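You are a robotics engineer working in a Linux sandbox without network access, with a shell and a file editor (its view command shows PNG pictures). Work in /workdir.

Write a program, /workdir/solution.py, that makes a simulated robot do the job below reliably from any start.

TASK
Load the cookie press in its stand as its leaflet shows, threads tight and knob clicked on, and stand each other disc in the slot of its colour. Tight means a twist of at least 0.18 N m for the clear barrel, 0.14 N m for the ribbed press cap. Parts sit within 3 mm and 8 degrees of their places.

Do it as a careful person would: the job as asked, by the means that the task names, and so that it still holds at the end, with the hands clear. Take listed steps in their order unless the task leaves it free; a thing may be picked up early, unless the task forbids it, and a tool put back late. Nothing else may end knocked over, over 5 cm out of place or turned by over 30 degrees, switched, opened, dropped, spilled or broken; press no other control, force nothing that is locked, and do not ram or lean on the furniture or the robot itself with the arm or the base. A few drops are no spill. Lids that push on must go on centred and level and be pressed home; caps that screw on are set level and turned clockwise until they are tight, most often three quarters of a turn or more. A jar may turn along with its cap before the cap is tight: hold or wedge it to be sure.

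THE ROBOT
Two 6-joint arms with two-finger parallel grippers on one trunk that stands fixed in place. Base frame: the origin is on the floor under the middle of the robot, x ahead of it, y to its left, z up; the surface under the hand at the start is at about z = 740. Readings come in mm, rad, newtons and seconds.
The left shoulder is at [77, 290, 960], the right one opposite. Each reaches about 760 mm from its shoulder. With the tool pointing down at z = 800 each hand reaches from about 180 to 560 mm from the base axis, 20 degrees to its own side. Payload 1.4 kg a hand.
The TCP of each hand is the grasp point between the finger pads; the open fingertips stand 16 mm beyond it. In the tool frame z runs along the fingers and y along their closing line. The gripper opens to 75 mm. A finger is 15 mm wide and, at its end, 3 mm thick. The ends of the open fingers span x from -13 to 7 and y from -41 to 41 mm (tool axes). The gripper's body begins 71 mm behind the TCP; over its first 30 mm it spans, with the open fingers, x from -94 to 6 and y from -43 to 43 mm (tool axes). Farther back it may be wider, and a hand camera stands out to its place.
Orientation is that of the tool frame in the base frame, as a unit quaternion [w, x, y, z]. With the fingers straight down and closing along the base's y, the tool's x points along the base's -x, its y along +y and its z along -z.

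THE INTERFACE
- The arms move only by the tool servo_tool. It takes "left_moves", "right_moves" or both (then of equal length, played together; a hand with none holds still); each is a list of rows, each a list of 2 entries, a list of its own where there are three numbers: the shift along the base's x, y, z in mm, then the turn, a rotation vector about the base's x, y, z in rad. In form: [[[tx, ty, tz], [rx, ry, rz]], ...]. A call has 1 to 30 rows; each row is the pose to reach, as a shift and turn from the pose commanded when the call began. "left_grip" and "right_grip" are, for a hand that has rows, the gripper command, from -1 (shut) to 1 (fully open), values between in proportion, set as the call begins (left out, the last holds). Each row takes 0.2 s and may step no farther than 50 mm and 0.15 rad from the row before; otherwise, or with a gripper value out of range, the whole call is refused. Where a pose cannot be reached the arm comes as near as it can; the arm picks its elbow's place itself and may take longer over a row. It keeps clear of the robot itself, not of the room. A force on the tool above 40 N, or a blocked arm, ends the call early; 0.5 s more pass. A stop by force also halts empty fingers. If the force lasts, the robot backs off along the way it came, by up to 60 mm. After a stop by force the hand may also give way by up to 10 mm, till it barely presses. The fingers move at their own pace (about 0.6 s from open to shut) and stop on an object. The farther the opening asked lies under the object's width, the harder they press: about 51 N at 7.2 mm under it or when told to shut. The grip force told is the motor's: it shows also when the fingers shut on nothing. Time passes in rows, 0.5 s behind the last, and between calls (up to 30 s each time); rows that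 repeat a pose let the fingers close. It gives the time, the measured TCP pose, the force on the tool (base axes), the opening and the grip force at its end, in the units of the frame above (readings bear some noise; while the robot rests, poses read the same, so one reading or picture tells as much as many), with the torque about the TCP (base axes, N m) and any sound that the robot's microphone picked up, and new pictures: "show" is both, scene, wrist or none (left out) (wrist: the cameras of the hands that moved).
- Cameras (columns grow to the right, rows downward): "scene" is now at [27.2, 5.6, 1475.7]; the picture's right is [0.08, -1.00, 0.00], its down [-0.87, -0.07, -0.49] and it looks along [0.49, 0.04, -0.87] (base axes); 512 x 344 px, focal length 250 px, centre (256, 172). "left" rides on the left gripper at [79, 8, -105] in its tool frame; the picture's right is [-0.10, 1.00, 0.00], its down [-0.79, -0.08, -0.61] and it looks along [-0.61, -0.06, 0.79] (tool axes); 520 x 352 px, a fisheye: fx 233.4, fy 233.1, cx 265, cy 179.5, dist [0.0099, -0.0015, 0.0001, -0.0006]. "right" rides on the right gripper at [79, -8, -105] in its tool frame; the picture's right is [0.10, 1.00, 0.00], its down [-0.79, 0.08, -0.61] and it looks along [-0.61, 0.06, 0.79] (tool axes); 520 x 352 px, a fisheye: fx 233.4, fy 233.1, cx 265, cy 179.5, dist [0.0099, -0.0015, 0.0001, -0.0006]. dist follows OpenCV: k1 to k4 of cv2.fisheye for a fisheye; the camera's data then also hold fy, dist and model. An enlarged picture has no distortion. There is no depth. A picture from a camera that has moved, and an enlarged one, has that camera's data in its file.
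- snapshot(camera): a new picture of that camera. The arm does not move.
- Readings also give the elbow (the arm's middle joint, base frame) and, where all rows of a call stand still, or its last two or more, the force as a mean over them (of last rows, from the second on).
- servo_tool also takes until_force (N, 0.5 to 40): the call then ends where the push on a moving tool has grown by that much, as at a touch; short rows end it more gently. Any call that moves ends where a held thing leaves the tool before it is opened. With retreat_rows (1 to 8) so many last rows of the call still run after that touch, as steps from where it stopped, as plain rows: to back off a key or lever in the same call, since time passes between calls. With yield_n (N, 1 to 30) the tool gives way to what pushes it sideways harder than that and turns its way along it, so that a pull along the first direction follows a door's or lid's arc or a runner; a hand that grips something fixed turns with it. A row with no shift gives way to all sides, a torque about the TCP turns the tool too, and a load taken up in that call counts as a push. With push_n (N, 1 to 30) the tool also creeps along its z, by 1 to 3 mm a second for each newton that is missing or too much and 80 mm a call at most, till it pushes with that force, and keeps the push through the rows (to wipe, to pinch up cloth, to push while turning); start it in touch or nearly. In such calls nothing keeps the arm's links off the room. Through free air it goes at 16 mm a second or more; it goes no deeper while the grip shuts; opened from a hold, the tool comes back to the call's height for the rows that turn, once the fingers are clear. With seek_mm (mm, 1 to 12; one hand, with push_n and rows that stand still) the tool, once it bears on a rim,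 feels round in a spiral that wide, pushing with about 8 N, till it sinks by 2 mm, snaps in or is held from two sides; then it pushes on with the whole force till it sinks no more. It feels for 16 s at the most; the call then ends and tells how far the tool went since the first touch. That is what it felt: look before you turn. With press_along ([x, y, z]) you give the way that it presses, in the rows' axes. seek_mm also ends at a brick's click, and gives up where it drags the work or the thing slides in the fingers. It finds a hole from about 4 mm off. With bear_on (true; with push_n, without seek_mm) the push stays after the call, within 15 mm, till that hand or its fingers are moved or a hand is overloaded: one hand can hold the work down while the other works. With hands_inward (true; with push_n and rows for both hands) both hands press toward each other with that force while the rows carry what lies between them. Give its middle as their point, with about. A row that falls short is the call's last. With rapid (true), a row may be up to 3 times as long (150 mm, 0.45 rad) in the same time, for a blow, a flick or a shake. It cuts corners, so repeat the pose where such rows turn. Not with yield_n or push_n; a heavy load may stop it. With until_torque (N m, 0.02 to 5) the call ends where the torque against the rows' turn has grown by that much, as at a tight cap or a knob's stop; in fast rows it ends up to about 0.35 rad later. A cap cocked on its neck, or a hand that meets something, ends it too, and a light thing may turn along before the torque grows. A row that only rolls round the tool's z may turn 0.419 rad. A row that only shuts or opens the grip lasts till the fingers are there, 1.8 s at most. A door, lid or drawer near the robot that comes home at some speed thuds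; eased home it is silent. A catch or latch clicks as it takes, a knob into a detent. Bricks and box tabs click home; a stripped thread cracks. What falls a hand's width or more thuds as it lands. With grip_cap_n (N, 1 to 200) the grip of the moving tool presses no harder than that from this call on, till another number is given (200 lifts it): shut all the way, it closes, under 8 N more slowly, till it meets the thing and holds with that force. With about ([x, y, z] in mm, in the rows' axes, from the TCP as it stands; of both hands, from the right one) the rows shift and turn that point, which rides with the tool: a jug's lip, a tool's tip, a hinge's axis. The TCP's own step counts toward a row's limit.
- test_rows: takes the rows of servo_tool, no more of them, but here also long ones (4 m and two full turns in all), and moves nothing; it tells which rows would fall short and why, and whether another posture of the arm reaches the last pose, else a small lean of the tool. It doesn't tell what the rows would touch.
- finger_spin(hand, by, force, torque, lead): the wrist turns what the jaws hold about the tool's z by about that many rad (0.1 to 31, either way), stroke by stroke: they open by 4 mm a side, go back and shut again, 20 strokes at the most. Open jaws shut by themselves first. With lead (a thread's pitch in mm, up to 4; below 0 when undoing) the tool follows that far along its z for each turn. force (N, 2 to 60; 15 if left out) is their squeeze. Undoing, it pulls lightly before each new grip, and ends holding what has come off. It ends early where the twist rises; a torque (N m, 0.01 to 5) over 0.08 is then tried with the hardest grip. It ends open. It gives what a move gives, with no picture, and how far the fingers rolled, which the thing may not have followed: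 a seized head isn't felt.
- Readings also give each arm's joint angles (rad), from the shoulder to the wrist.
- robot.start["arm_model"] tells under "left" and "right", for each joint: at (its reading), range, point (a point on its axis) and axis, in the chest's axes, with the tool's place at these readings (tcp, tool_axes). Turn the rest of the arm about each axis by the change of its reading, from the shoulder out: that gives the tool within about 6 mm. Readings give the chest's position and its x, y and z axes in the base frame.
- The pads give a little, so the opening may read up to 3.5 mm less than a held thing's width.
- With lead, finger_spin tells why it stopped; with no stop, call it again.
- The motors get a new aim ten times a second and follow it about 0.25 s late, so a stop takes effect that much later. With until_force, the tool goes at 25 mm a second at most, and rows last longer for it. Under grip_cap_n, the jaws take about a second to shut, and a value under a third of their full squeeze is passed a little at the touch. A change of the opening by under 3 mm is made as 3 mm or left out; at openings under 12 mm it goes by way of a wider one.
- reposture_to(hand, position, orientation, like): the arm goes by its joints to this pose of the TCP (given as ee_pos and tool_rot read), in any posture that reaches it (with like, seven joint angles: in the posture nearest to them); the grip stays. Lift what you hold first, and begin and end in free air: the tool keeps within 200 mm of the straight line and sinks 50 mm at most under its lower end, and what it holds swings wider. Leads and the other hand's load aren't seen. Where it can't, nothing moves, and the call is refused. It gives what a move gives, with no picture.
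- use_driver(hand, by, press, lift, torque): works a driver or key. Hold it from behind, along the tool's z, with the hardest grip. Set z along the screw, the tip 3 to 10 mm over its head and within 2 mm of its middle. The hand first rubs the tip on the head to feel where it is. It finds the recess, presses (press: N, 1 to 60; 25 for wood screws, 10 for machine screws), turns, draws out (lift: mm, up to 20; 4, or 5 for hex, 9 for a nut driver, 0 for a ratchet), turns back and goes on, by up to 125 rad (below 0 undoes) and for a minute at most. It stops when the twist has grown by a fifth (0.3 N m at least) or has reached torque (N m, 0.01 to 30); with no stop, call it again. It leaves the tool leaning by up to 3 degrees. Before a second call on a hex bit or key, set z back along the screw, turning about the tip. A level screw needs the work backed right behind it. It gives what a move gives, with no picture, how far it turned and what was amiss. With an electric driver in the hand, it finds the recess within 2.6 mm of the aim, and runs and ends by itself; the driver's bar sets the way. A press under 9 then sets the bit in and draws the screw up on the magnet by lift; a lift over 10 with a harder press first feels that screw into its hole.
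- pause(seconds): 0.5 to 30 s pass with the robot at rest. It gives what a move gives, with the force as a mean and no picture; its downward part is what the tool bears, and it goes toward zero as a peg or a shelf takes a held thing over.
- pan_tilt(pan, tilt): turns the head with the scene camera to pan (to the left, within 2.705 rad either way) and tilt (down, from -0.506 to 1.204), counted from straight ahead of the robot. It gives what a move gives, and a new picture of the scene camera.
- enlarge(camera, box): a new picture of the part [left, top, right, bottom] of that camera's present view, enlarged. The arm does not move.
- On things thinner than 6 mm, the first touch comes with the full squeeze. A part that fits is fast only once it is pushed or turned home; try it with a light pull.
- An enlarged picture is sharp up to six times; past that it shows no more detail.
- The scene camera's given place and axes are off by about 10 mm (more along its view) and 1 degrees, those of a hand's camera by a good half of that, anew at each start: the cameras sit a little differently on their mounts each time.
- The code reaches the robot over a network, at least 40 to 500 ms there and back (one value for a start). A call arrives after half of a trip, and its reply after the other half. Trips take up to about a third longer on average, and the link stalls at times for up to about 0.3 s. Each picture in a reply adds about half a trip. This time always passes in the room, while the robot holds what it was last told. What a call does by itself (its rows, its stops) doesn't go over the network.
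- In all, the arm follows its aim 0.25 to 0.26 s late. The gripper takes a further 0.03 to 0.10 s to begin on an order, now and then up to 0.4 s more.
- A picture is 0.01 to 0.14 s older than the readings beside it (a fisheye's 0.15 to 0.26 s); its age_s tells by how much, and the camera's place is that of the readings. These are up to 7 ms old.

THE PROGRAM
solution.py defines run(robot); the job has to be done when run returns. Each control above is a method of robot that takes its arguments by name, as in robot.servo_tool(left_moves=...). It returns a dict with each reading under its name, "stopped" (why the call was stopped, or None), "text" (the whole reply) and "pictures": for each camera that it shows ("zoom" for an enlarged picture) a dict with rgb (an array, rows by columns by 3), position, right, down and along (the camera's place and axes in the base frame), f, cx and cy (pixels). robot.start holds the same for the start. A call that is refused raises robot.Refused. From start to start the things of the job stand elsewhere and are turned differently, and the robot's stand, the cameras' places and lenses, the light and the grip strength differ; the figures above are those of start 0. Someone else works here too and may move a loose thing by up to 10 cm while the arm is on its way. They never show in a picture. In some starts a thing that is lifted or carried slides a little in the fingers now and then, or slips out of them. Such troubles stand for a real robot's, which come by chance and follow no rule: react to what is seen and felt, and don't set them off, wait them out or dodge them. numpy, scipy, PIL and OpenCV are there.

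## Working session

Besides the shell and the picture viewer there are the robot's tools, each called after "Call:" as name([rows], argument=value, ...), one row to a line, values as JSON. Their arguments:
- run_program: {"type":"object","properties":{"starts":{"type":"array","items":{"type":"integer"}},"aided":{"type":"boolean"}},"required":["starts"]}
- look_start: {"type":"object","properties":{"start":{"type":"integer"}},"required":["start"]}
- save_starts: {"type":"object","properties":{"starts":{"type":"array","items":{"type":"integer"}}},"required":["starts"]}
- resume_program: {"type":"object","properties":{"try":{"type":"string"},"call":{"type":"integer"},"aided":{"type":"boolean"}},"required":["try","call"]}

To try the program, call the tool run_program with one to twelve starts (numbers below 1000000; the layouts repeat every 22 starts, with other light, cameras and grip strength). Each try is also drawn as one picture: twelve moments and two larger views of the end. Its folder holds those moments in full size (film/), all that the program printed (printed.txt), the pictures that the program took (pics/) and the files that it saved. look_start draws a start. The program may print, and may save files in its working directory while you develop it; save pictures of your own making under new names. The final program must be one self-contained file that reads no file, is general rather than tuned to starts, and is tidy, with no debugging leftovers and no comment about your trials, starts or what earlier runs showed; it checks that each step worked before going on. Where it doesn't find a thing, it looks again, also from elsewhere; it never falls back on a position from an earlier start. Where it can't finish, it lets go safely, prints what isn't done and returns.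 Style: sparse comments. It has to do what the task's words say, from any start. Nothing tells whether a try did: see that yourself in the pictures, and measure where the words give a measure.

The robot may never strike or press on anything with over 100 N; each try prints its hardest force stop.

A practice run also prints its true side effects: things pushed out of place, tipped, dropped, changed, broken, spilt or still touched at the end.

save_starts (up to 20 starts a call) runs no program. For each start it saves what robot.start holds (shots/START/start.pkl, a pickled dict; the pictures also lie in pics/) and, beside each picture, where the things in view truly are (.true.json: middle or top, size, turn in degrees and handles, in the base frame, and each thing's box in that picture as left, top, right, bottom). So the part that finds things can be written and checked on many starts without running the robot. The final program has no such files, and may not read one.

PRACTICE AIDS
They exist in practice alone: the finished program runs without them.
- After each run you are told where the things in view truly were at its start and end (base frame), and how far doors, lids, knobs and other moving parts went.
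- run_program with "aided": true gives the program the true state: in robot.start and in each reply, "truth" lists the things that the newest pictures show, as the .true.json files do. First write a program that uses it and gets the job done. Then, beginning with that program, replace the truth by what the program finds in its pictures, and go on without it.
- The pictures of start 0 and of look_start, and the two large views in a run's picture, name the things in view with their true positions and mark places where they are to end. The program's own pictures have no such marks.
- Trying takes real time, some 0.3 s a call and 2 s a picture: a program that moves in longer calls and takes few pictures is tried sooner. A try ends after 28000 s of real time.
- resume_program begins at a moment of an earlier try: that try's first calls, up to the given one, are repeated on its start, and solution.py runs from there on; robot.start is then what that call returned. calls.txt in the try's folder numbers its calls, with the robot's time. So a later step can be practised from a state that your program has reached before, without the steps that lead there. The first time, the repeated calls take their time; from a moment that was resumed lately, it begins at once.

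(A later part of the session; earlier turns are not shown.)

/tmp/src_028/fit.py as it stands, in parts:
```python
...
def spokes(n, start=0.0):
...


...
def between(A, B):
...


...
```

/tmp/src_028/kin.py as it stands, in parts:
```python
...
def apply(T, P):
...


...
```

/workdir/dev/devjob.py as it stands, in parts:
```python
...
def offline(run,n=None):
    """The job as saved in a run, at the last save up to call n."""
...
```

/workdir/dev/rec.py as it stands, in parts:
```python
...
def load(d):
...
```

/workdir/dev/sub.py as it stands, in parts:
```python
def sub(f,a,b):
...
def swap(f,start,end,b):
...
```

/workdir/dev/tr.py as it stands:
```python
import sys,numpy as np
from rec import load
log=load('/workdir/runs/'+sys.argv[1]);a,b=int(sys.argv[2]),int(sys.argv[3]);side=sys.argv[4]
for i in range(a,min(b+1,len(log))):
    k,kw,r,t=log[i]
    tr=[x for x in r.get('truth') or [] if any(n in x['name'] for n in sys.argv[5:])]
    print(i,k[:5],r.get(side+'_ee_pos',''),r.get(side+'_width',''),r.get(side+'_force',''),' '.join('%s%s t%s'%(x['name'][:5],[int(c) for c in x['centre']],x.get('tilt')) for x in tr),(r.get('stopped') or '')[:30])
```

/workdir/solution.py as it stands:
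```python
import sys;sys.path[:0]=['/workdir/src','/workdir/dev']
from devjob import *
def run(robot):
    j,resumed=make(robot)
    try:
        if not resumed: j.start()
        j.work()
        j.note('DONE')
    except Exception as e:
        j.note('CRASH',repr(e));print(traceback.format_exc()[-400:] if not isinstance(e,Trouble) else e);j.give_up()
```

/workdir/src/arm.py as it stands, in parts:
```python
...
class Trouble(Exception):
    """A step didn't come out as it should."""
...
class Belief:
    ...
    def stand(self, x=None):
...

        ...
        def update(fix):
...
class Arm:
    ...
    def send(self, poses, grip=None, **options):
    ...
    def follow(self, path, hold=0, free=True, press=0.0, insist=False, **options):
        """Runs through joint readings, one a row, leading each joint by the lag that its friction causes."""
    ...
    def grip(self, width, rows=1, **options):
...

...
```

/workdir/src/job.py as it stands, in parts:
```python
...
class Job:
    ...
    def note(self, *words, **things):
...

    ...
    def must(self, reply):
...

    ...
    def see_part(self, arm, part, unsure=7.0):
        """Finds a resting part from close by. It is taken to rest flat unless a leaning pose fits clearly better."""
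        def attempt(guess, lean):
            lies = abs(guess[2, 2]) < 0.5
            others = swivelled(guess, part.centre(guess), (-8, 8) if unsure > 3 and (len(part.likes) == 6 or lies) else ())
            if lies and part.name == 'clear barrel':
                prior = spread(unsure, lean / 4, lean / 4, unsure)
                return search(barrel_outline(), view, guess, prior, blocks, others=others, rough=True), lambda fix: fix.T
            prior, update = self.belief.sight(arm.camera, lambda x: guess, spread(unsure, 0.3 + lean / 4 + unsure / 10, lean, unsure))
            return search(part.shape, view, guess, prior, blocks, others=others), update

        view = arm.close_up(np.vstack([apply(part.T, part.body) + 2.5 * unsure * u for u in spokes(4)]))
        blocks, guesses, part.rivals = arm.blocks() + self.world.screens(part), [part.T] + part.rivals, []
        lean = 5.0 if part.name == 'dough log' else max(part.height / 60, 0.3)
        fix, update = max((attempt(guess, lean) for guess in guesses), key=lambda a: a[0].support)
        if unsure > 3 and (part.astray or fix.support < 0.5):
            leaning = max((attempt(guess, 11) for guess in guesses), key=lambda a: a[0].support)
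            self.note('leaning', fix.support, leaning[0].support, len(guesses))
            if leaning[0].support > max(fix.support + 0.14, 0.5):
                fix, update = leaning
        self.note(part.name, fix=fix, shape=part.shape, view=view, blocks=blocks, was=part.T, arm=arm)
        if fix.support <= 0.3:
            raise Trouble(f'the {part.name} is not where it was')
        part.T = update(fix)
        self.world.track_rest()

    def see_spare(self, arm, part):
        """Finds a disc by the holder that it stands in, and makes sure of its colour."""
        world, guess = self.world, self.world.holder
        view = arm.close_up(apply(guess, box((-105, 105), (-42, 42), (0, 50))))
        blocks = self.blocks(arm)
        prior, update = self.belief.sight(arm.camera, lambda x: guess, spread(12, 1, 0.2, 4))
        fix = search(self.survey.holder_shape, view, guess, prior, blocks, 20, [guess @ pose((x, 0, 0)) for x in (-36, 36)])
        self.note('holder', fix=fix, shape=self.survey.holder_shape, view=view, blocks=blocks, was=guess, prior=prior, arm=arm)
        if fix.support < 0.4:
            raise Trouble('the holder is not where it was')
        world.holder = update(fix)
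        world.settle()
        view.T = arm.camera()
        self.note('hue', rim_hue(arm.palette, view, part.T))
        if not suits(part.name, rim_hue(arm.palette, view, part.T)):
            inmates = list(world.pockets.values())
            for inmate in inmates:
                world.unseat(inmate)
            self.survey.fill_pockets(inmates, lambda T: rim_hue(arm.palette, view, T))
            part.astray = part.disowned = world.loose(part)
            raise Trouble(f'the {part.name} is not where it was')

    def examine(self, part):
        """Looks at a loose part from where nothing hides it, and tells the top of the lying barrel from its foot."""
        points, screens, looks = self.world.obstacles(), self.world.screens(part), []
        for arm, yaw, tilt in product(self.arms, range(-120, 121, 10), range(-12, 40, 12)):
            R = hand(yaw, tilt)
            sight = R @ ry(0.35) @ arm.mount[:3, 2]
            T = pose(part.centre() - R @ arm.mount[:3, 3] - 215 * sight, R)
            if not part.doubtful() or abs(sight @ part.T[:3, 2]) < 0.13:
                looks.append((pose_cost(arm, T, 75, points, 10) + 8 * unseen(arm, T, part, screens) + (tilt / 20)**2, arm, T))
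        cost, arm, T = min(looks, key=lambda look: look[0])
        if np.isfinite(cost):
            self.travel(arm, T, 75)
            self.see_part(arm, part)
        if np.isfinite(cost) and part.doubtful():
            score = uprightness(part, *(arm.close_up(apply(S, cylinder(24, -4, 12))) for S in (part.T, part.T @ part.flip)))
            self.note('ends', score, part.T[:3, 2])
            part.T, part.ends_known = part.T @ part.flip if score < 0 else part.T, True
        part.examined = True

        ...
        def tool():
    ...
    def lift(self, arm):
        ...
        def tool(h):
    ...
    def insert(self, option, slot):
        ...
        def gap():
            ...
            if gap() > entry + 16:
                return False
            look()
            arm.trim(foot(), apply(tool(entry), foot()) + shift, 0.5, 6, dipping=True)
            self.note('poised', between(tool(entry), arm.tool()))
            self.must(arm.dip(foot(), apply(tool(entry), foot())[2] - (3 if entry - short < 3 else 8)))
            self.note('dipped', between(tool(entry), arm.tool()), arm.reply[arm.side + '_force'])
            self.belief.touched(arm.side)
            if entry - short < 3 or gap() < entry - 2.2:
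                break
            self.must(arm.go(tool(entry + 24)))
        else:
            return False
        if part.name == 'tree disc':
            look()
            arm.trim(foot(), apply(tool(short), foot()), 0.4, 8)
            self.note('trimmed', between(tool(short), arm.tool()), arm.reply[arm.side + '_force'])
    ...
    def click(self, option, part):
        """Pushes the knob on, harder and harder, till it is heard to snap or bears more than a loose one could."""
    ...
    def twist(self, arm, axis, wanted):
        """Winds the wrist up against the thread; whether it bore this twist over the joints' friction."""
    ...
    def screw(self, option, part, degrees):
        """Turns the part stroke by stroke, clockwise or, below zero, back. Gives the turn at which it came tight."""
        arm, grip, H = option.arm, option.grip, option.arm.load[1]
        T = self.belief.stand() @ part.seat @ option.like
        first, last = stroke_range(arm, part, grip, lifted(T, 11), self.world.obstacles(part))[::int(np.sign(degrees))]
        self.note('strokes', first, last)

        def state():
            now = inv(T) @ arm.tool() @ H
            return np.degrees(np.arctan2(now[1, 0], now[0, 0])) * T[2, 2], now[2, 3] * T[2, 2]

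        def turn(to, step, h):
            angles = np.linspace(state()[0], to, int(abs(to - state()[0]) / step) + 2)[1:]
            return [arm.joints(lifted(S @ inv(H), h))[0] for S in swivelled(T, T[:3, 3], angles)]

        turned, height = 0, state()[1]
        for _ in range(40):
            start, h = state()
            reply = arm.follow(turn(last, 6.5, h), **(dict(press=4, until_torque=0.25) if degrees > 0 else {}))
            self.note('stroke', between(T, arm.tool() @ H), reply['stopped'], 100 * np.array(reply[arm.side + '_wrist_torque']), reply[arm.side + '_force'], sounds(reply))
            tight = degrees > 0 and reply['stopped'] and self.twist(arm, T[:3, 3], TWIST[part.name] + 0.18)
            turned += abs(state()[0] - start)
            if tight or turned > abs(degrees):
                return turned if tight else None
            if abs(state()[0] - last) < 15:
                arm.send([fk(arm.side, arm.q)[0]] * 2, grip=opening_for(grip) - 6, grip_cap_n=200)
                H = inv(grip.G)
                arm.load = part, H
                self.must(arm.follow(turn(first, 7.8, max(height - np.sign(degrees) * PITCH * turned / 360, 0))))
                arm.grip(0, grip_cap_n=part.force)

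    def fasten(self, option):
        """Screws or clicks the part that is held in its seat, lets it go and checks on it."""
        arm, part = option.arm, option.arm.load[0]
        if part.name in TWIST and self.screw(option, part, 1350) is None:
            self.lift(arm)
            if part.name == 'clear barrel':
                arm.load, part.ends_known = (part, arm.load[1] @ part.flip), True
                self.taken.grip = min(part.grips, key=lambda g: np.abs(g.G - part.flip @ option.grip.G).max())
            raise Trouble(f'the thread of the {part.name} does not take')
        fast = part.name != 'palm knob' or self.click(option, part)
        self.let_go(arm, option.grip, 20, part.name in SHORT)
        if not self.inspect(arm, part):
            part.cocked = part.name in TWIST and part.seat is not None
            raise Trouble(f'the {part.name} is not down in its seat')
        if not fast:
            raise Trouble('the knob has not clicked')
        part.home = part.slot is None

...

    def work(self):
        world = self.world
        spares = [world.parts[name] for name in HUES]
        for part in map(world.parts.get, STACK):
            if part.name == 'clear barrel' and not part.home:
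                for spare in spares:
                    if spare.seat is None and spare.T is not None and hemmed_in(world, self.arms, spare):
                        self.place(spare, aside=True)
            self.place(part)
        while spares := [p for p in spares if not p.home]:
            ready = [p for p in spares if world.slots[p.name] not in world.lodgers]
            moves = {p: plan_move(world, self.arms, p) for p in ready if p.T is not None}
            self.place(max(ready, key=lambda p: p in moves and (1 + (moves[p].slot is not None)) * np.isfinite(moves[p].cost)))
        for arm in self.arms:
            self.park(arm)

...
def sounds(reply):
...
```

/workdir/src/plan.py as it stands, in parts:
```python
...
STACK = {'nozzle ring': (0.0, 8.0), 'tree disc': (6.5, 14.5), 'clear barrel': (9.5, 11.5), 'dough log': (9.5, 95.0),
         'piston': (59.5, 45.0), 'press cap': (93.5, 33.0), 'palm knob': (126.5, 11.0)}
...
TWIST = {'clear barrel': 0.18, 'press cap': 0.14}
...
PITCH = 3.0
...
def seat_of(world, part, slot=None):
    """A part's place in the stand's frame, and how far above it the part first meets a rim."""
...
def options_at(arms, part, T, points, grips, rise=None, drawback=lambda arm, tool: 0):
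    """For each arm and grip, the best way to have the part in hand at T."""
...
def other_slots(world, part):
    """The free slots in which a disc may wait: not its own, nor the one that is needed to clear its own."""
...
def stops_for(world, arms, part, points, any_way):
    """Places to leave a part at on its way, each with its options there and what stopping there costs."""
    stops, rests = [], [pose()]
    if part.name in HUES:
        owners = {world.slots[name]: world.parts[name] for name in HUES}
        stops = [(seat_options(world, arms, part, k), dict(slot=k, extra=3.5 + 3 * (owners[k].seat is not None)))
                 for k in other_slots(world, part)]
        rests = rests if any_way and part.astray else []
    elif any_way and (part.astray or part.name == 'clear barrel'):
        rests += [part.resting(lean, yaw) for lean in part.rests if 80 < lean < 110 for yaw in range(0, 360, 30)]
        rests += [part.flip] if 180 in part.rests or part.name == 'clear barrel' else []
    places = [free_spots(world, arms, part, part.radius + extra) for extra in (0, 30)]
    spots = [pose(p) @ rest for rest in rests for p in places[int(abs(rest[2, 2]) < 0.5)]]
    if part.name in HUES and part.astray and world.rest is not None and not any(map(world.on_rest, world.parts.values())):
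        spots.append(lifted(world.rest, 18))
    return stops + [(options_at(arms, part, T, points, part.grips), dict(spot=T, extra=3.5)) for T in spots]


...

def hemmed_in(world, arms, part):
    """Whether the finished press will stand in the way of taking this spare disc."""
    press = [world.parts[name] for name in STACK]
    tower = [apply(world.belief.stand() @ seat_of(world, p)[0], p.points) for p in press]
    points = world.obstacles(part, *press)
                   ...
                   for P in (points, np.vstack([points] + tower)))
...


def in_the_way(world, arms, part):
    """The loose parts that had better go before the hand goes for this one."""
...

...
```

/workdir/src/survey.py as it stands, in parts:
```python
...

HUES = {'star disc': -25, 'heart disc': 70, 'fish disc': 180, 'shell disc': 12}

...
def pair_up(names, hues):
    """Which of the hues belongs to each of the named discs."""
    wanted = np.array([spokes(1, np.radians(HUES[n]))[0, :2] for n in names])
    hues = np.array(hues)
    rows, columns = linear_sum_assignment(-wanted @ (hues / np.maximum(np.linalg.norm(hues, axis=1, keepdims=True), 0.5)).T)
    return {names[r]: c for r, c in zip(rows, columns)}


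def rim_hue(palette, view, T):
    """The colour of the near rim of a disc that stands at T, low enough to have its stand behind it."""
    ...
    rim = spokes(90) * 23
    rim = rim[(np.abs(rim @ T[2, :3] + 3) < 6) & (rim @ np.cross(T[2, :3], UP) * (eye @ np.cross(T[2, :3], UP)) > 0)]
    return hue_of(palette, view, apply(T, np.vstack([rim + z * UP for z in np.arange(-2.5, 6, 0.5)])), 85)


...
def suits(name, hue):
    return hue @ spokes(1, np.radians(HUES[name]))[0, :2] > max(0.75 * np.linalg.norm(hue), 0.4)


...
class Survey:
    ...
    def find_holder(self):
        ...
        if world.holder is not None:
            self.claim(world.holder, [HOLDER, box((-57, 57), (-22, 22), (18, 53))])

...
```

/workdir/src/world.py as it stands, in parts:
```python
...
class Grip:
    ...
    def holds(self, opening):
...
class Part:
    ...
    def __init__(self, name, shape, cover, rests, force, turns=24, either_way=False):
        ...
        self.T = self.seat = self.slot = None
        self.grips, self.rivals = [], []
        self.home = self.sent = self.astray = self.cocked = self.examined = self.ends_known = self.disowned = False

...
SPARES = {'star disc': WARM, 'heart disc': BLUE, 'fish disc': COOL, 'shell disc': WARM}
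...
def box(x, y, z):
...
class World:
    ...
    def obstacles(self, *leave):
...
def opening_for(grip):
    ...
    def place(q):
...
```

View /tmp/a.png

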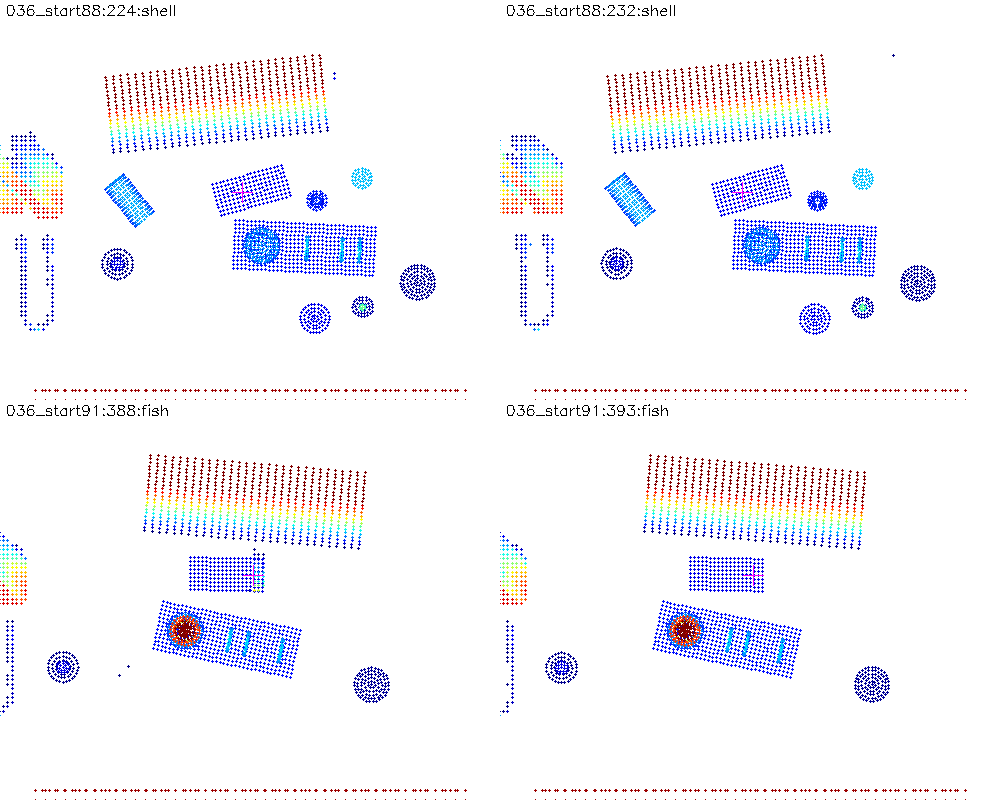

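```bash
cd /workdir && . dev/env; cp -r src /tmp/src_036; cat > /tmp/e.py <<'E'
from sub import *
J,S,P,W='src/job.py','src/survey.py','src/plan.py','src/world.py'
sub(J,"""        self.note('hue', rim_hue(arm.palette, view, part.T))
        if not suits(part.name, rim_hue(arm.palette, view, part.T)):
""","""        hue = rim_hue(arm.palette, view, part.T)
        self.note('hue', hue)
        if np.linalg.norm(hue) > 0.7 and max(HUES, key=lambda name: hue @ HUES[name]) != part.name:
""")
sub(S,"HUES = {'star disc': -25, 'heart disc': 70, 'fish disc': 180, 'shell disc': 12}",
 "HUES = {name: spokes(1, np.radians(angle))[0, :2] for name, angle in zip(SPARES, (-25, 70, 180, 12))}")
sub(S,"    wanted = np.array([spokes(1, np.radians(HUES[n]))[0, :2] for n in names])\n    hues = np.array(hues)\n",
 "    wanted, hues = np.array([HUES[n] for n in names]), np.array(hues)\n")
sub(S,"return hue @ spokes(1, np.radians(HUES[name]))[0, :2] > max","return hue @ HUES[name] > max")
sub(S,"(np.abs(rim @ T[2, :3] + 3) < 6)","(np.abs(rim @ T[2, :3] + 2) < 7)")
sub(S,"box((-57, 57), (-22, 22), (18, 53))])","box((-57, 57), (-22, 22), (18, 53))], 6)")
sub(J,"""        if fix.support <= 0.3:
            raise Trouble(f'the {part.name} is not where it was')
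        part.T = update(fix)""","""        if fix.support <= 0.3:
            if part.name in HUES:
                part.astray = part.disowned = False
            raise Trouble(f'the {part.name} is not where it was')
        part.T = update(fix)""")
sub(J,"""            part.T, part.ends_known = part.T @ part.flip if score < 0 else part.T, True
""","""            part.T = part.T @ part.flip if score < 0 else part.T
            part.ends_known, part.doubt = abs(score) >= part.doubt, max(part.doubt - 0.06, 0)
""")
sub(W,"        self.grips, self.rivals = [], []\n","        self.grips, self.rivals, self.doubt = [], [], 0.12\n")
sub(J,"gap() < entry - 2.2:","gap() < entry - (3.6 if part.name in TWIST else 2.2):")
sub(J,'''clockwise or, below zero, back. Gives the turn at which it came tight."""''','''clockwise or, below zero, back. True if it came tight."""''')
sub(J,"""            return np.degrees(np.arctan2(now[1, 0], now[0, 0])) * T[2, 2], now[2, 3] * T[2, 2]
""","""            return np.degrees(np.arctan2(now[1, 0], now[0, 0])) * T[2, 2], now[2, 3] * T[2, 2], np.hypot(*now[:2, 3])
""")
swap(J,"        turned, height = 0, state()[1]\n","        fast = part.name != 'palm knob'","""        turned, height = 0, state()[1]
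        for _ in range(40):
            start, h, _ = state()
            reply = arm.follow(turn(last, 6.5, h), **(dict(press=4, until_torque=0.25) if degrees > 0 else {}))
            self.note('stroke', between(T, arm.tool() @ H), reply['stopped'], 100 * np.array(reply[arm.side + '_wrist_torque']), reply[arm.side + '_force'], sounds(reply))
            if degrees > 0 and not turned and (state()[1] > 8.5 or state()[2] > 6.5):
                self.lift(arm)
                raise Trouble(f'the {part.name} rides on the rim')
            tight = degrees > 0 and reply['stopped'] and self.twist(arm, T[:3, 3], TWIST[part.name] + 0.18)
            turned += abs(state()[0] - start)
            if tight or turned > abs(degrees):
                return bool(tight)
            if abs(state()[0] - last) < 15:
                arm.send([fk(arm.side, arm.q)[0]] * 2, grip=opening_for(grip) - 6, grip_cap_n=200)
                H = inv(grip.G)
                arm.load = part, H
                self.must(arm.follow(turn(first, 7.8, max(height - np.sign(degrees) * PITCH * turned / 360, 0))))
                arm.grip(0, grip_cap_n=part.force)
            if not grip.holds(arm.width):
                break
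        return False

    def fasten(self, option):
        \"\"\"Screws or clicks the part that is held in its seat, lets it go and checks on it.\"\"\"
        arm, part = option.arm, option.arm.load[0]
        fast = self.screw(option, part, 1350) if part.name in TWIST else part.name != 'palm knob' or self.click(option, part)
        if part.name in TWIST and not fast and option.grip.holds(arm.width):
            self.lift(arm)
            if part.name == 'clear barrel':
                arm.load, part.ends_known = (part, arm.load[1] @ part.flip), True
                self.taken.grip = min(part.grips, key=lambda g: np.abs(g.G - part.flip @ option.grip.G).max())
            raise Trouble(f'the thread of the {part.name} does not take')
""")
E
cat dev/sub.py; python3 /tmp/e.py; grep -n -A22 'def fasten' src/job.py
```

```text
def sub(f,a,b):
    s=open(f).read();assert s.count(a)==1,(f,a[:60],s.count(a));open(f,'w').write(s.replace(a,b))
def swap(f,start,end,b):
    s=open(f).read();assert s.count(start)==1,(f,start,s.count(start));i=s.index(start);k=s.index(end,i+1) if end else len(s)
    open(f,'w').write(s[:i]+b+s[k:])
469:    def fasten(self, option):
470-        """Screws or clicks the part that is held in its seat, lets it go and checks on it."""
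471-        arm, part = option.arm, option.arm.load[0]
472-        fast = self.screw(option, part, 1350) if part.name in TWIST else part.name != 'palm knob' or self.click(option, part)
473-        if part.name in TWIST and not fast and option.grip.holds(arm.width):
474-            self.lift(arm)
475-            if part.name == 'clear barrel':
476-                arm.load, part.ends_known = (part, arm.load[1] @ part.flip), True
477-                self.taken.grip = min(part.grips, key=lambda g: np.abs(g.G - part.flip @ option.grip.G).max())
478-            raise Trouble(f'the thread of the {part.name} does not take')
479-        fast = part.name != 'palm knob' or self.click(option, part)
480-        self.let_go(arm, option.grip, 20, part.name in SHORT)
481-        if not self.inspect(arm, part):
482-            part.cocked = part.name in TWIST and part.seat is not None
483-            raise Trouble(f'the {part.name} is not down in its seat')
484-        if not fast:
485-            raise Trouble('the knob has not clicked')
486-        part.home = part.slot is None
487-
488-    # the job
489-
490-    def back_off(self, arm):
491-        arm.go(lifted(arm.tool(), 25), hold=3, free=False)
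```

```bash
cd /workdir && . dev/env; cat > /tmp/e.py <<'E'
from sub import *
J,S,P,W='src/job.py','src/survey.py','src/plan.py','src/world.py'
sub(J,"        fast = part.name != 'palm knob' or self.click(option, part)\n        self.let_go","        self.let_go")
sub(J,"raise Trouble('the knob has not clicked')","raise Trouble(f'the {part.name} is not fast')")
swap(P,"def hemmed_in(","def in_the_way",'''def hindrance(world, arms, part):
    """How much the finished press will stand in the way of taking this spare disc."""
    press = [world.parts[name] for name in STACK]
    tower = [apply(world.belief.stand() @ seat_of(world, p)[0], p.points) for p in press]
    points = world.obstacles(part, *press)
    free, later = (min((o.cost for o in options_at(arms, part, part.T, P, part.grips[:1]).values()), default=99)
                   for P in (points, np.vstack([points] + tower)))
    return later - free


''')
sub(P,"if part.name in HUES and part.astray and world.rest is not None and","if part.name in HUES and (part.astray or not stops) and world.rest is not None and")
swap(J,"    def work(self):","        while spares :=",'''    def free_spares(self):
        """Spare discs that the press would hem in are taken out beforehand, and wait in the slots of others."""
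        world = self.world
        hindered = {p: hindrance(world, self.arms, p) for p in world.pockets.values()}
        for spare in sorted(hindered, key=hindered.get, reverse=True):
            if hindered[spare] > (2 if other_slots(world, spare) else 8):
                self.place(spare, aside=True)

    def work(self):
        world = self.world
        spares = [world.parts[name] for name in HUES]
        for part in map(world.parts.get, STACK):
            if part.name == 'clear barrel' and not part.home:
                self.free_spares()
            self.place(part)
''')
E
python3 /tmp/e.py; cat > /tmp/t.py <<'E'
from devjob import *
from multiprocessing import Pool
def f(d):
    n=[int(l.split()[0]) for l in open(d+'/notes.txt') if 'seated tree' in l][0]
    j,log=offline(d.split('/')[-1],n+1);w=j.world
    return d[-11:],[round(float(hindrance(w,j.arms,p)),1) for p in w.pockets.values()]
for r in Pool(6).map(f,sorted(glob.glob('/workdir/runs/03[46]_*'))): print(*r)
E
python3 /tmp/t.py; cat dev/sol_slip.py; grep -c . runs/036_start88/notes.txt; cut -c1-150 runs/036_start88/notes.txt | grep -E 'plan|TROUBLE' | head -20
```

```text
034_start23 [0.0, 0.0, 0.0, 0.0]
034_start35 [0.0, 0.0, 0.0, 0.0]
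034_start38 [0.0, 0.0, 0.0, 0.0]
034_start39 [98.9, 0.0, 98.9, 2.5]
034_start41 [0.0, 99.0, 0.0, 0.2]
034_start43 [0.0, 0.0, 0.0, 0.0]
034_start45 [0.0, 0.0, 0.0, 0.0]
034_start64 [0.0, 0.0, 99.0, 0.0]
034_start76 [0.0, 98.9, 0.0, 0.0]
034_start77 [5.5, 99.0, 0.0, 98.9]
034_start78 [0.0, 0.0, 0.0, 0.0]
034_start79 [0.0, 0.0, 0.0, 0.0]
036_start80 [0.0, 0.0, 0.0, 0.0]
036_start81 [0.1, 99.0, 0.0, 5.2]
036_start82 [0.0, 0.1, 0.0, 0.0]
036_start83 [98.9, 0.0, 98.9, 4.0]
036_start84 [0.0, 0.0, 0.0, 0.0]
036_start85 [0.0, 99.0, 0.0, 0.1]
036_start86 [0.0, 0.0, 0.4, 0.0]
036_start87 [0.0, 0.0, 0.0, 0.0]
036_start88 [99.0, 1.0, 2.4, 99.0]
036_start90 [0.0, 0.0, 0.0, 0.0]
036_start91 [1.5, 99.0, 0.0, 98.9]
036_start92 [0.0, 99.0, 0.0, 99.0]
import sys;sys.path[:0]=['/workdir/src','/workdir/dev']
from devjob import *
SETS=[['nozzle ring','piston','star disc'],['tree disc','dough log','palm knob'],['clear barrel','press cap','shell disc'],['piston','palm knob','heart disc'],['dough log','fish disc','shell disc']]
class Slip(Dev):
    def travel(s,arm,goal,opening=None):
        if arm.load and arm.load[0].name in s.drops and goal.ndim==2:
            name=arm.load[0].name;s.drops.remove(name);f=min(s.rng.uniform(0,1.15),1)
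            for o in s.arms:
                if o is not arm: s.park(o)
            arm.aim();stops=route(arm,arm.joints(goal)[0],arm.width,s.world.obstacles(arm.load[0]),arm.load)
            fine=[q for a,b in zip([arm.q]+stops,stops) for q in np.linspace(a,b,int(np.abs(b-a).max()/0.03)+2)[1:]]
            k=int(f*(len(fine)-1));arm.parked=False;arm.swing(fine[k%6:k+1:6],hold=1)
            arm.follow(fine[k:k+6:2],grip=min(arm.width+14,75),hold=2,free=False);arm.grip(0);s.note('INJECT drop',name,f,arm.tool()[:3,3])
            raise Trouble('injected')
        super().travel(arm,goal,opening)
def run(robot):
    j,resumed=make(robot,Slip);n=int(os.getcwd().split('start')[-1])
    if not resumed: j.rng=np.random.default_rng(n);j.drops=list(SETS[n%5])
    try:
        if not resumed: j.start()
        j.work()
        j.note('DONE')
    except Exception as e:
        j.note('CRASH',repr(e));print(traceback.format_exc()[-600:] if not isinstance(e,Trouble) else e);j.give_up()
320
 18    37 plan nozzle ring right above 8 0.04 0.10 None None
 31    58 TROUBLE the stand is not where it was
 36    67 plan nozzle ring right above 8 0.04 0.25 None None
123   188 plan tree disc left above 16 0.16 0.71 None None
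149   225 plan star disc right faces 0 0.03 0.01 3 None
175   270 plan heart disc right faces 0 0.07 0.02 2 None
200   306 plan fish disc right faces 0 0.02 0.05 0 None
224   341 TROUBLE no way to take the shell disc to its place
229   350 TROUBLE no way to take the shell disc to its place
232   355 plan shell disc left side -38 5.53 2.49 None [[0.0, 412.6], [0.0, 266.3], [1.0, 758.0]]
254   395 plan clear barrel left side -62 0.79 0.91 None [[-0.0, 320.0], [-1.0, 147.5], [0.0, 764.0]]
269   436 plan clear barrel left side 62 0.63 0.55 None [[0.0, 320.0], [0.0, 0.0], [1.0, 740.0]]
284   463 plan clear barrel right above 16 0.16 0.31 None None
332   578 plan dough log right above 24 0.37 0.81 None None
351   608 plan piston right above 24 0.37 0.37 None None
372   640 plan press cap right above 16 0.17 0.57 None None
421   748 plan palm knob right above 24 0.36 0.50 None None
443   784 plan heart disc right faces 0 0.02 0.03 None None
467   818 plan fish disc right faces 0 0.23 0.02 None None
488   851 plan star disc right faces 0 0.01 0.16 None None
```

```bash
cd /workdir && . dev/env; cut -c1-130 runs/036_start88/notes.txt | awk '$1>=31 && $1<=123' | grep -v -E 'held' | head -50; python3 dev/tr.py 036_start88 36 123 right ring stand | cut -c1-150 | awk 'NR%7==0'
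```

```text
 31    58 stand sup 0.09/6 [-0.4 -0.3 0.1|-0.0 0.0 -0.0]
 31    58 stand sup 0.07/5 [1.7 0.3 0.2|0.1 -0.1 -0.2]
 31    58 TROUBLE the stand is not where it was
 36    67 survey {'nozzle ring': False, 'tree disc': [412, 265, 760, 0], 'clear barrel': [539, 241, 764, 90], 'dough log': [583, -
 36    67 == save nozzle ring
 36    67 plan nozzle ring right above 8 0.04 0.25 None None
 38    76 stand sup 0.98/62 [0.5 2.1 0.0|0.2 -0.0 -0.0]
 40    79 stand sup 1.00/39 [-0.3 -0.1 0.1|-0.0 0.1 -0.0]
 46    86 poised [1.3 0.3 3.0|0.5 -0.3 -0.1]
 47    88 dipped [1.0 0.1 -2.0|0.4 -0.0 -0.3] [-8.5, -5.3, 3.9]
 50    91 stand sup 0.98/64 [-0.3 0.4 -0.1|0.0 0.0 0.0]
 52    95 poised [1.8 1.0 6.6|0.3 -0.5 0.1]
 53    97 dipped [0.5 -0.6 -2.0|-0.2 0.1 0.1] [-3.5, -1.5, 3.8]
 56   100 stand sup 1.00/64 [0.4 0.1 0.2|-0.0 -0.1 0.0]
 61   106 poised [2.6 0.7 5.5|0.6 -0.9 -0.1]
 62   109 dipped [3.0 0.9 -0.8|0.4 -0.6 0.2] [-0.9, 0.6, 3.5]
 65   112 stand sup 1.00/44 [-0.3 0.3 -0.1|0.0 0.0 -0.0]
 70   118 poised [0.4 2.2 4.6|0.5 -0.6 -0.0]
 71   120 dipped [-1.8 0.3 -1.0|-0.1 0.2 -0.0] [-0.7, -0.2, 4.6]
 74   123 stand sup 1.00/51 [0.5 -0.5 -0.1|-0.0 -0.0 -0.1]
 75   125 poised [0.5 -0.5 3.6|0.4 -0.4 -0.2]
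 76   127 dipped [0.1 -0.9 -1.2|0.1 -0.1 -0.1] [-4.0, -1.4, 2.8]
 79   130 stand sup 0.98/58 [-0.0 0.3 0.3|0.0 -0.0 0.1]
 83   136 poised [2.9 3.7 8.1|0.7 -1.4 -0.2]
 84   138 dipped [0.7 2.2 -0.9|0.2 -0.5 -0.1] [-5.4, -2.9, 2.4]
 87   141 stand sup 1.00/60 [-0.2 -0.1 0.0|0.0 0.0 -0.0]
 93   149 poised [0.6 2.4 3.0|0.5 -0.6 0.5]
 94   151 dipped [0.0 2.0 -0.6|0.1 -0.1 0.5] [-6.0, -4.2, 3.8]
 97   154 stand sup 1.00/57 [0.4 -0.4 0.1|-0.0 -0.0 -0.0]
101   159 poised [-0.7 0.0 4.1|0.1 -0.2 -0.2]
102   161 dipped [-1.1 0.4 -1.9|-0.1 -0.1 -0.1] [-4.0, -4.2, 2.3]
105   164 stand sup 0.98/53 [-0.1 0.5 -0.1|0.1 0.0 0.0]
106   166 poised [0.7 -1.3 3.7|-0.0 -0.3 0.2]
107   168 dipped [-0.5 -3.1 -1.2|-0.4 0.5 0.1] [-6.2, -3.8, 2.8]
110   171 stand sup 1.00/63 [-0.4 0.5 -0.0|0.1 0.0 0.1]
116   179 poised [2.3 0.0 1.0|0.4 -0.8 0.2]
117   181 dipped [-0.4 -0.1 -4.3|0.1 -0.2 0.3] [-3.6, -3.0, 1.7]
118   182 down [-0.2 0.3 2.7|0.0 -0.0 0.1] [3.4, 1.8, 2.2] []
119   183 pressed [-0.5 -0.1 1.9|-0.1 0.0 0.1] [0.9, -0.5, 6.0] []
123   188 stand sup 1.00/50 [0.3 0.4 0.7|0.0 -0.1 0.0]
123   188 seated nozzle ring sup 0.90/111 [0.3 0.4 -0.7|0.2 -0.1 0.1]
123   188 == save nozzle ring
123   188 == save tree disc
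123   188 plan tree disc left above 16 0.16 0.71 None None
42 servo [455.5, -21.5, 799.6] 56.0 [-7.7, -4.6, 0.0] slate[448, -111, 755] t0 nozzl[455, -25, 785] t1 
49 servo [455.3, -17.4, 805.5] 56.0 [-1.1, -1.4, 2.0] slate[448, -111, 755] t0 nozzl[456, -23, 791] t1 
56 enlar    slate[448, -111, 755] t0 nozzl[457, -24, 791] t1 
63 servo [454.7, -21.6, 818.2] 56.0 [-1.1, -0.5, -1.4] slate[448, -111, 755] t0 nozzl[454, -27, 802] t0 
70 servo [454.4, -20.5, 800.2] 56.0 [-1.6, -1.7, -0.1] slate[448, -111, 755] t0 nozzl[454, -24, 785] t1 
77 servo [454.2, -22.3, 816.2] 56.0 [0.3, -0.4, -2.8] slate[448, -111, 755] t0 nozzl[454, -27, 800] t0 
84 servo [455.2, -20.7, 794.7] 56.0 [-5.4, -2.9, 2.4] slate[448, -111, 755] t0 nozzl[455, -25, 780] t1 
91 servo [454.6, -21.3, 797.7] 56.0 [-1.7, 0.2, 0.5] slate[448, -111, 755] t0 nozzl[454, -25, 783] t1 
98 servo [453.3, -23.8, 801.2] 56.0 [0.0, 0.8, 0.6] slate[448, -111, 755] t0 nozzl[453, -28, 786] t0 
105 enlar    slate[448, -111, 755] t0 nozzl[456, -27, 786] t1 
112 servo [457.4, -21.9, 799.5] 56.0 [1.3, 1.8, 0.5] slate[448, -111, 755] t0 nozzl[456, -26, 785] t1 
119 servo [452.8, -21.7, 789.3] 56.0 [0.9, -0.5, 6.0] slate[448, -111, 755] t0 nozzl[453, -27, 775] t0 
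```

```bash
cd /workdir && . dev/env; cat > /tmp/t.py <<'E'
from rec import load
import re,glob
for run in ('036_start88',):
    log=load('runs/'+run)
    ns=[int(l.split()[0]) for l in open(f'runs/{run}/notes.txt') if ' dipped ' in l or 'seated nozzle' in l or 'pressed' in l][:13]
    for n in ns:
        t={x['name']:x for x in log[n][2].get('truth') or []}
        r=t.get('nozzle ring');print(n,r and {k:v for k,v in r.items() if k in('centre','turn','tilt')})
    print([x for x in log[123][2]['truth'] if 'stand' in x['name']])
E
python3 /tmp/t.py; grep 'held nozzle' runs/036_start88/notes.txt | cut -c1-100; grep -n -A14 'def ring_shape' src/shape.py; grep -n -A26 'def stand_shape' src/shape.py; for d in runs/03[46]_*; do awk '/ dipped /{n++} /seated /{printf "%s:%d ",substr($4,1,4),n; n=0} END{print ""}' $d/notes.txt; done
```

```text
47 {'centre': [454.0, -27.0, 780.0], 'tilt': 0}
53 {'centre': [454.0, -27.0, 779.0], 'tilt': 0}
62 {'centre': [456.0, -25.0, 780.0], 'tilt': 1}
71 {'centre': [451.0, -26.0, 780.0], 'tilt': 0}
76 {'centre': [454.0, -28.0, 780.0], 'tilt': 0}
84 {'centre': [455.0, -25.0, 780.0], 'tilt': 1}
94 {'centre': [453.0, -25.0, 780.0], 'tilt': 0}
102 {'centre': [453.0, -27.0, 779.0], 'tilt': 0}
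107 {'centre': [453.0, -30.0, 780.0], 'tilt': 0}
117 {'centre': [453.0, -27.0, 777.0], 'tilt': 0}
119 {'centre': [453.0, -27.0, 775.0], 'tilt': 0}
123 {'centre': [453.0, -27.0, 772.0], 'tilt': 0}
144 {'centre': [453.0, -27.0, 772.0], 'tilt': 0}
[{'name': 'slate press stand', 'centre': [448.0, -111.0, 755.0], 'size': [280.0, 96.0, 30.0], 'yaw': -93.0, 'tilt': 0, 'foot_top_z': [740.0, 770.0]}]
 31    58 held nozzle ring sup 0.86/132 [0.0 0.2 1.2|0.3 0.0 -0.0]
 38    76 held nozzle ring sup 0.90/138 [-0.1 -0.1 0.1|-0.1 0.2 0.0]
 40    79 held nozzle ring sup 0.87/133 [-0.1 -0.1 0.2|-0.1 0.1 0.0]
 50    91 held nozzle ring sup 0.90/138 [-0.0 -0.1 0.1|-0.1 0.0 0.0]
 56   100 held nozzle ring sup 0.91/139 [0.0 -0.0 -0.1|-0.1 0.0 -0.0]
 65   112 held nozzle ring sup 0.86/131 [-0.0 -0.0 0.1|-0.1 0.0 0.0]
 74   123 held nozzle ring sup 0.88/134 [0.0 -0.0 -0.1|-0.1 0.0 -0.0]
 79   130 held nozzle ring sup 0.89/136 [-0.1 0.0 0.1|0.1 -0.0 -0.0]
 87   141 held nozzle ring sup 0.88/133 [0.0 -0.0 0.0|-0.0 -0.0 0.0]
 97   154 held nozzle ring sup 0.87/132 [0.0 0.0 -0.1|0.0 0.0 0.0]
105   164 held nozzle ring sup 0.86/131 [0.0 0.0 -0.1|-0.1 0.1 0.0]
110   171 held nozzle ring sup 0.89/136 [-0.1 0.0 0.2|0.1 -0.1 0.0]
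56:def ring_shape(flats=56.5, h=21., bore=24.6, ledge=6.5, hole=19.4):
57-    s = Shape()
58-    box_sides(s, hexagon(flats, 0), 0, h, RED, 8, weight=1.0)
59-    u = spokes(48)
60-    s.crease(circle(bore, h, ANY), -u, UP, BRIGHT, 1.0)
61-    s.crease(circle(hole, 0, ANY), -u, -UP, BRIGHT, 1.0)
62-    s.fixed.append(circle(hole, ledge, ANY, 24, weight=0.3))
63-    a = spokes(12, np.pi / 6)
64-    outer = np.where(np.arange(12) % 2, flats / 2, flats / np.sqrt(3))[:, None] * a * 0.985
65-    inner = a * (bore + 1.2)
66-    s.solids = [prism([outer[i - 1], outer[i], inner[i], inner[i - 1]], 0.3, h - 0.3) for i in range(12)]
67-    return s
68-
69-
70-def disc_shape(colour, r=24., h=3., c=0.6):
165:def stand_shape():
166-    s = Shape()
167-    s.fixed = [outline(hexagon(68.3, 30, SOCKET[:2]), BRIGHT, 10), outline(hexagon(56.85, 30, SOCKET[:2]), DARK, 10)]
168-    for x, colour in zip(SLOTS, (WARM, RED, COOL, WARM)):
169-        s.fixed.append(circle(10.1, DECK, colour, 16, (x, -36)))
170-        s.fixed += [line([x + 2.6 * k, -22.7, DECK], [x + 2.6 * k, 22.7, DECK], [k, 0, 0], DARK, 6, 0.4)
171-                    for k in (-1, 1)]
172-    box_sides(s, rectangle(140, 48), 0, DECK, COOL, 14, weight=0.4, foot=0)
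173-    inner, outer = (hexagon(flats, 0, SOCKET[:2]) for flats in (57.8, 67.4))
174-    s.solids = [prism([outer[i - 1], outer[i], inner[i], inner[i - 1]], DECK - 1, 29.7) for i in range(6)]
175-    s.solids.append(prism(rectangle(139, 47), 0, DECK - 0.4))
176-    return s
177-
178-
179-def finger_blocks(width):
180-    """What the hand hides, a little enlarged, in the tool frame."""
181-    tip = [(7, -1, 17.5), (-8, -1, 17.5), (7, 4.5, 17.5), (-8, 4.5, 17.5)]
182-    knee = [(7, -0.5, -11), (-33, -0.5, -11), (7, 9, -11), (-33, 9, -11)]
183-    root = [(8, 0, -72), (-84, 0, -72), (8, 36, -72), (-84, 36, -72)]
184-    blocks = [solid([(x, k * (width / 2 + t), z) for x, t, z in part])
185-              for k in (-1, 1) for part in (tip + knee, knee + root)]
186-    return blocks + [prism(rectangle(55, 85, (-45, 0)), -150, -61)]
nozz:1 tree:1 clea:1 doug:1 pist:1 pres:1 palm:4 star:1 star:1 hear:1 fish:1 shel:1 
nozz:1 tree:1 clea:1 doug:1 pist:1 pres:1 palm:1 star:1 hear:1 fish:1 shel:1 
nozz:1 tree:1 clea:1 doug:1 pist:1 pres:1 palm:2 star:1 hear:1 fish:1 shel:1 
nozz:1 tree:1 star:1 fish:1 shel:1 clea:1 doug:1 pist:1 pres:1 palm:2 fish:1 shel:1 star:1 hear:2 
nozz:1 tree:1 hear:1 clea:2 doug:1 pist:1 pres:1 palm:1 star:1 hear:1 fish:1 shel:1 
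nozz:1 tree:1 clea:1 doug:1 pist:1 pres:1 palm:1 star:1 hear:1 fish:1 shel:1 
nozz:1 tree:1 clea:1 doug:1 pist:1 pres:1 palm:1 star:1 star:2 hear:1 fish:1 shel:1 
nozz:1 tree:1 fish:1 clea:1 doug:1 pist:1 pres:1 palm:1 hear:1 fish:1 star:1 shel:1 
nozz:3 tree:1 hear:1 clea:1 doug:1 pist:1 pres:1 palm:2 hear:1 star:1 fish:1 shel:1 
nozz:2 tree:1 star:1 hear:1 shel:1 clea:1 doug:1 pist:1 pres:1 palm:3 shel:2 star:1 hear:1 fish:1 
nozz:2 tree:1 
nozz:1 tree:1 clea:1 doug:1 pist:1 pres:1 palm:1 star:1 hear:1 fish:1 shel:1 
nozz:1 tree:1 clea:1 doug:1 pist:2 pres:1 palm:1 star:1 hear:1 fish:1 shel:1 
nozz:1 tree:1 hear:1 shel:1 clea:1 doug:1 pist:1 pres:1 palm:2 hear:1 star:1 shel:1 fish:1 
nozz:1 tree:1 clea:1 doug:2 pist:1 pres:1 palm:4 star:1 hear:1 fish:1 shel:1 
nozz:4 tree:1 star:1 fish:1 shel:1 clea:1 clea:2 doug:1 pist:1 pres:1 palm:2 fish:1 shel:1 star:1 hear:1 
nozz:1 tree:1 clea:1 doug:1 pist:1 pres:1 palm:1 star:1 hear:1 fish:1 shel:1 
nozz:1 tree:1 hear:1 clea:1 doug:1 pist:1 pres:1 palm:1 star:1 hear:1 fish:1 shel:1 
nozz:1 tree:1 clea:1 doug:1 pist:1 pres:1 palm:2 star:1 hear:1 shel:1 fish:1 
nozz:1 tree:1 clea:1 doug:1 pist:1 pres:1 palm:1 star:1 hear:1 
nozz:10 tree:1 star:1 hear:1 fish:1 clea:1 doug:1 pist:1 pres:1 palm:1 hear:1 fish:1 star:1 shel:1 
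nozz:1 tree:1 clea:1 doug:1 pist:1 pres:1 palm:1 star:1 hear:1 fish:1 shel:1 
nozz:1 tree:1 hear:1 shel:1 clea:1 doug:1 pist:1 pres:1 palm:1 hear:1 star:1 shel:1 fish:1 
nozz:1 tree:1 hear:2 shel:1 clea:1 doug:1 pist:1 pres:1 palm:1 hear:1 star:1 shel:2 fish:1 
```

```bash
cd /workdir && . dev/env; python3 dev/build.py; cp dev/sol_slip.py solution.py; python3 -c "import sys;sys.path[:0]=['src'];import job"
```

```text
twice: set()
unused: []
long lines: 9 lines: 2497
```

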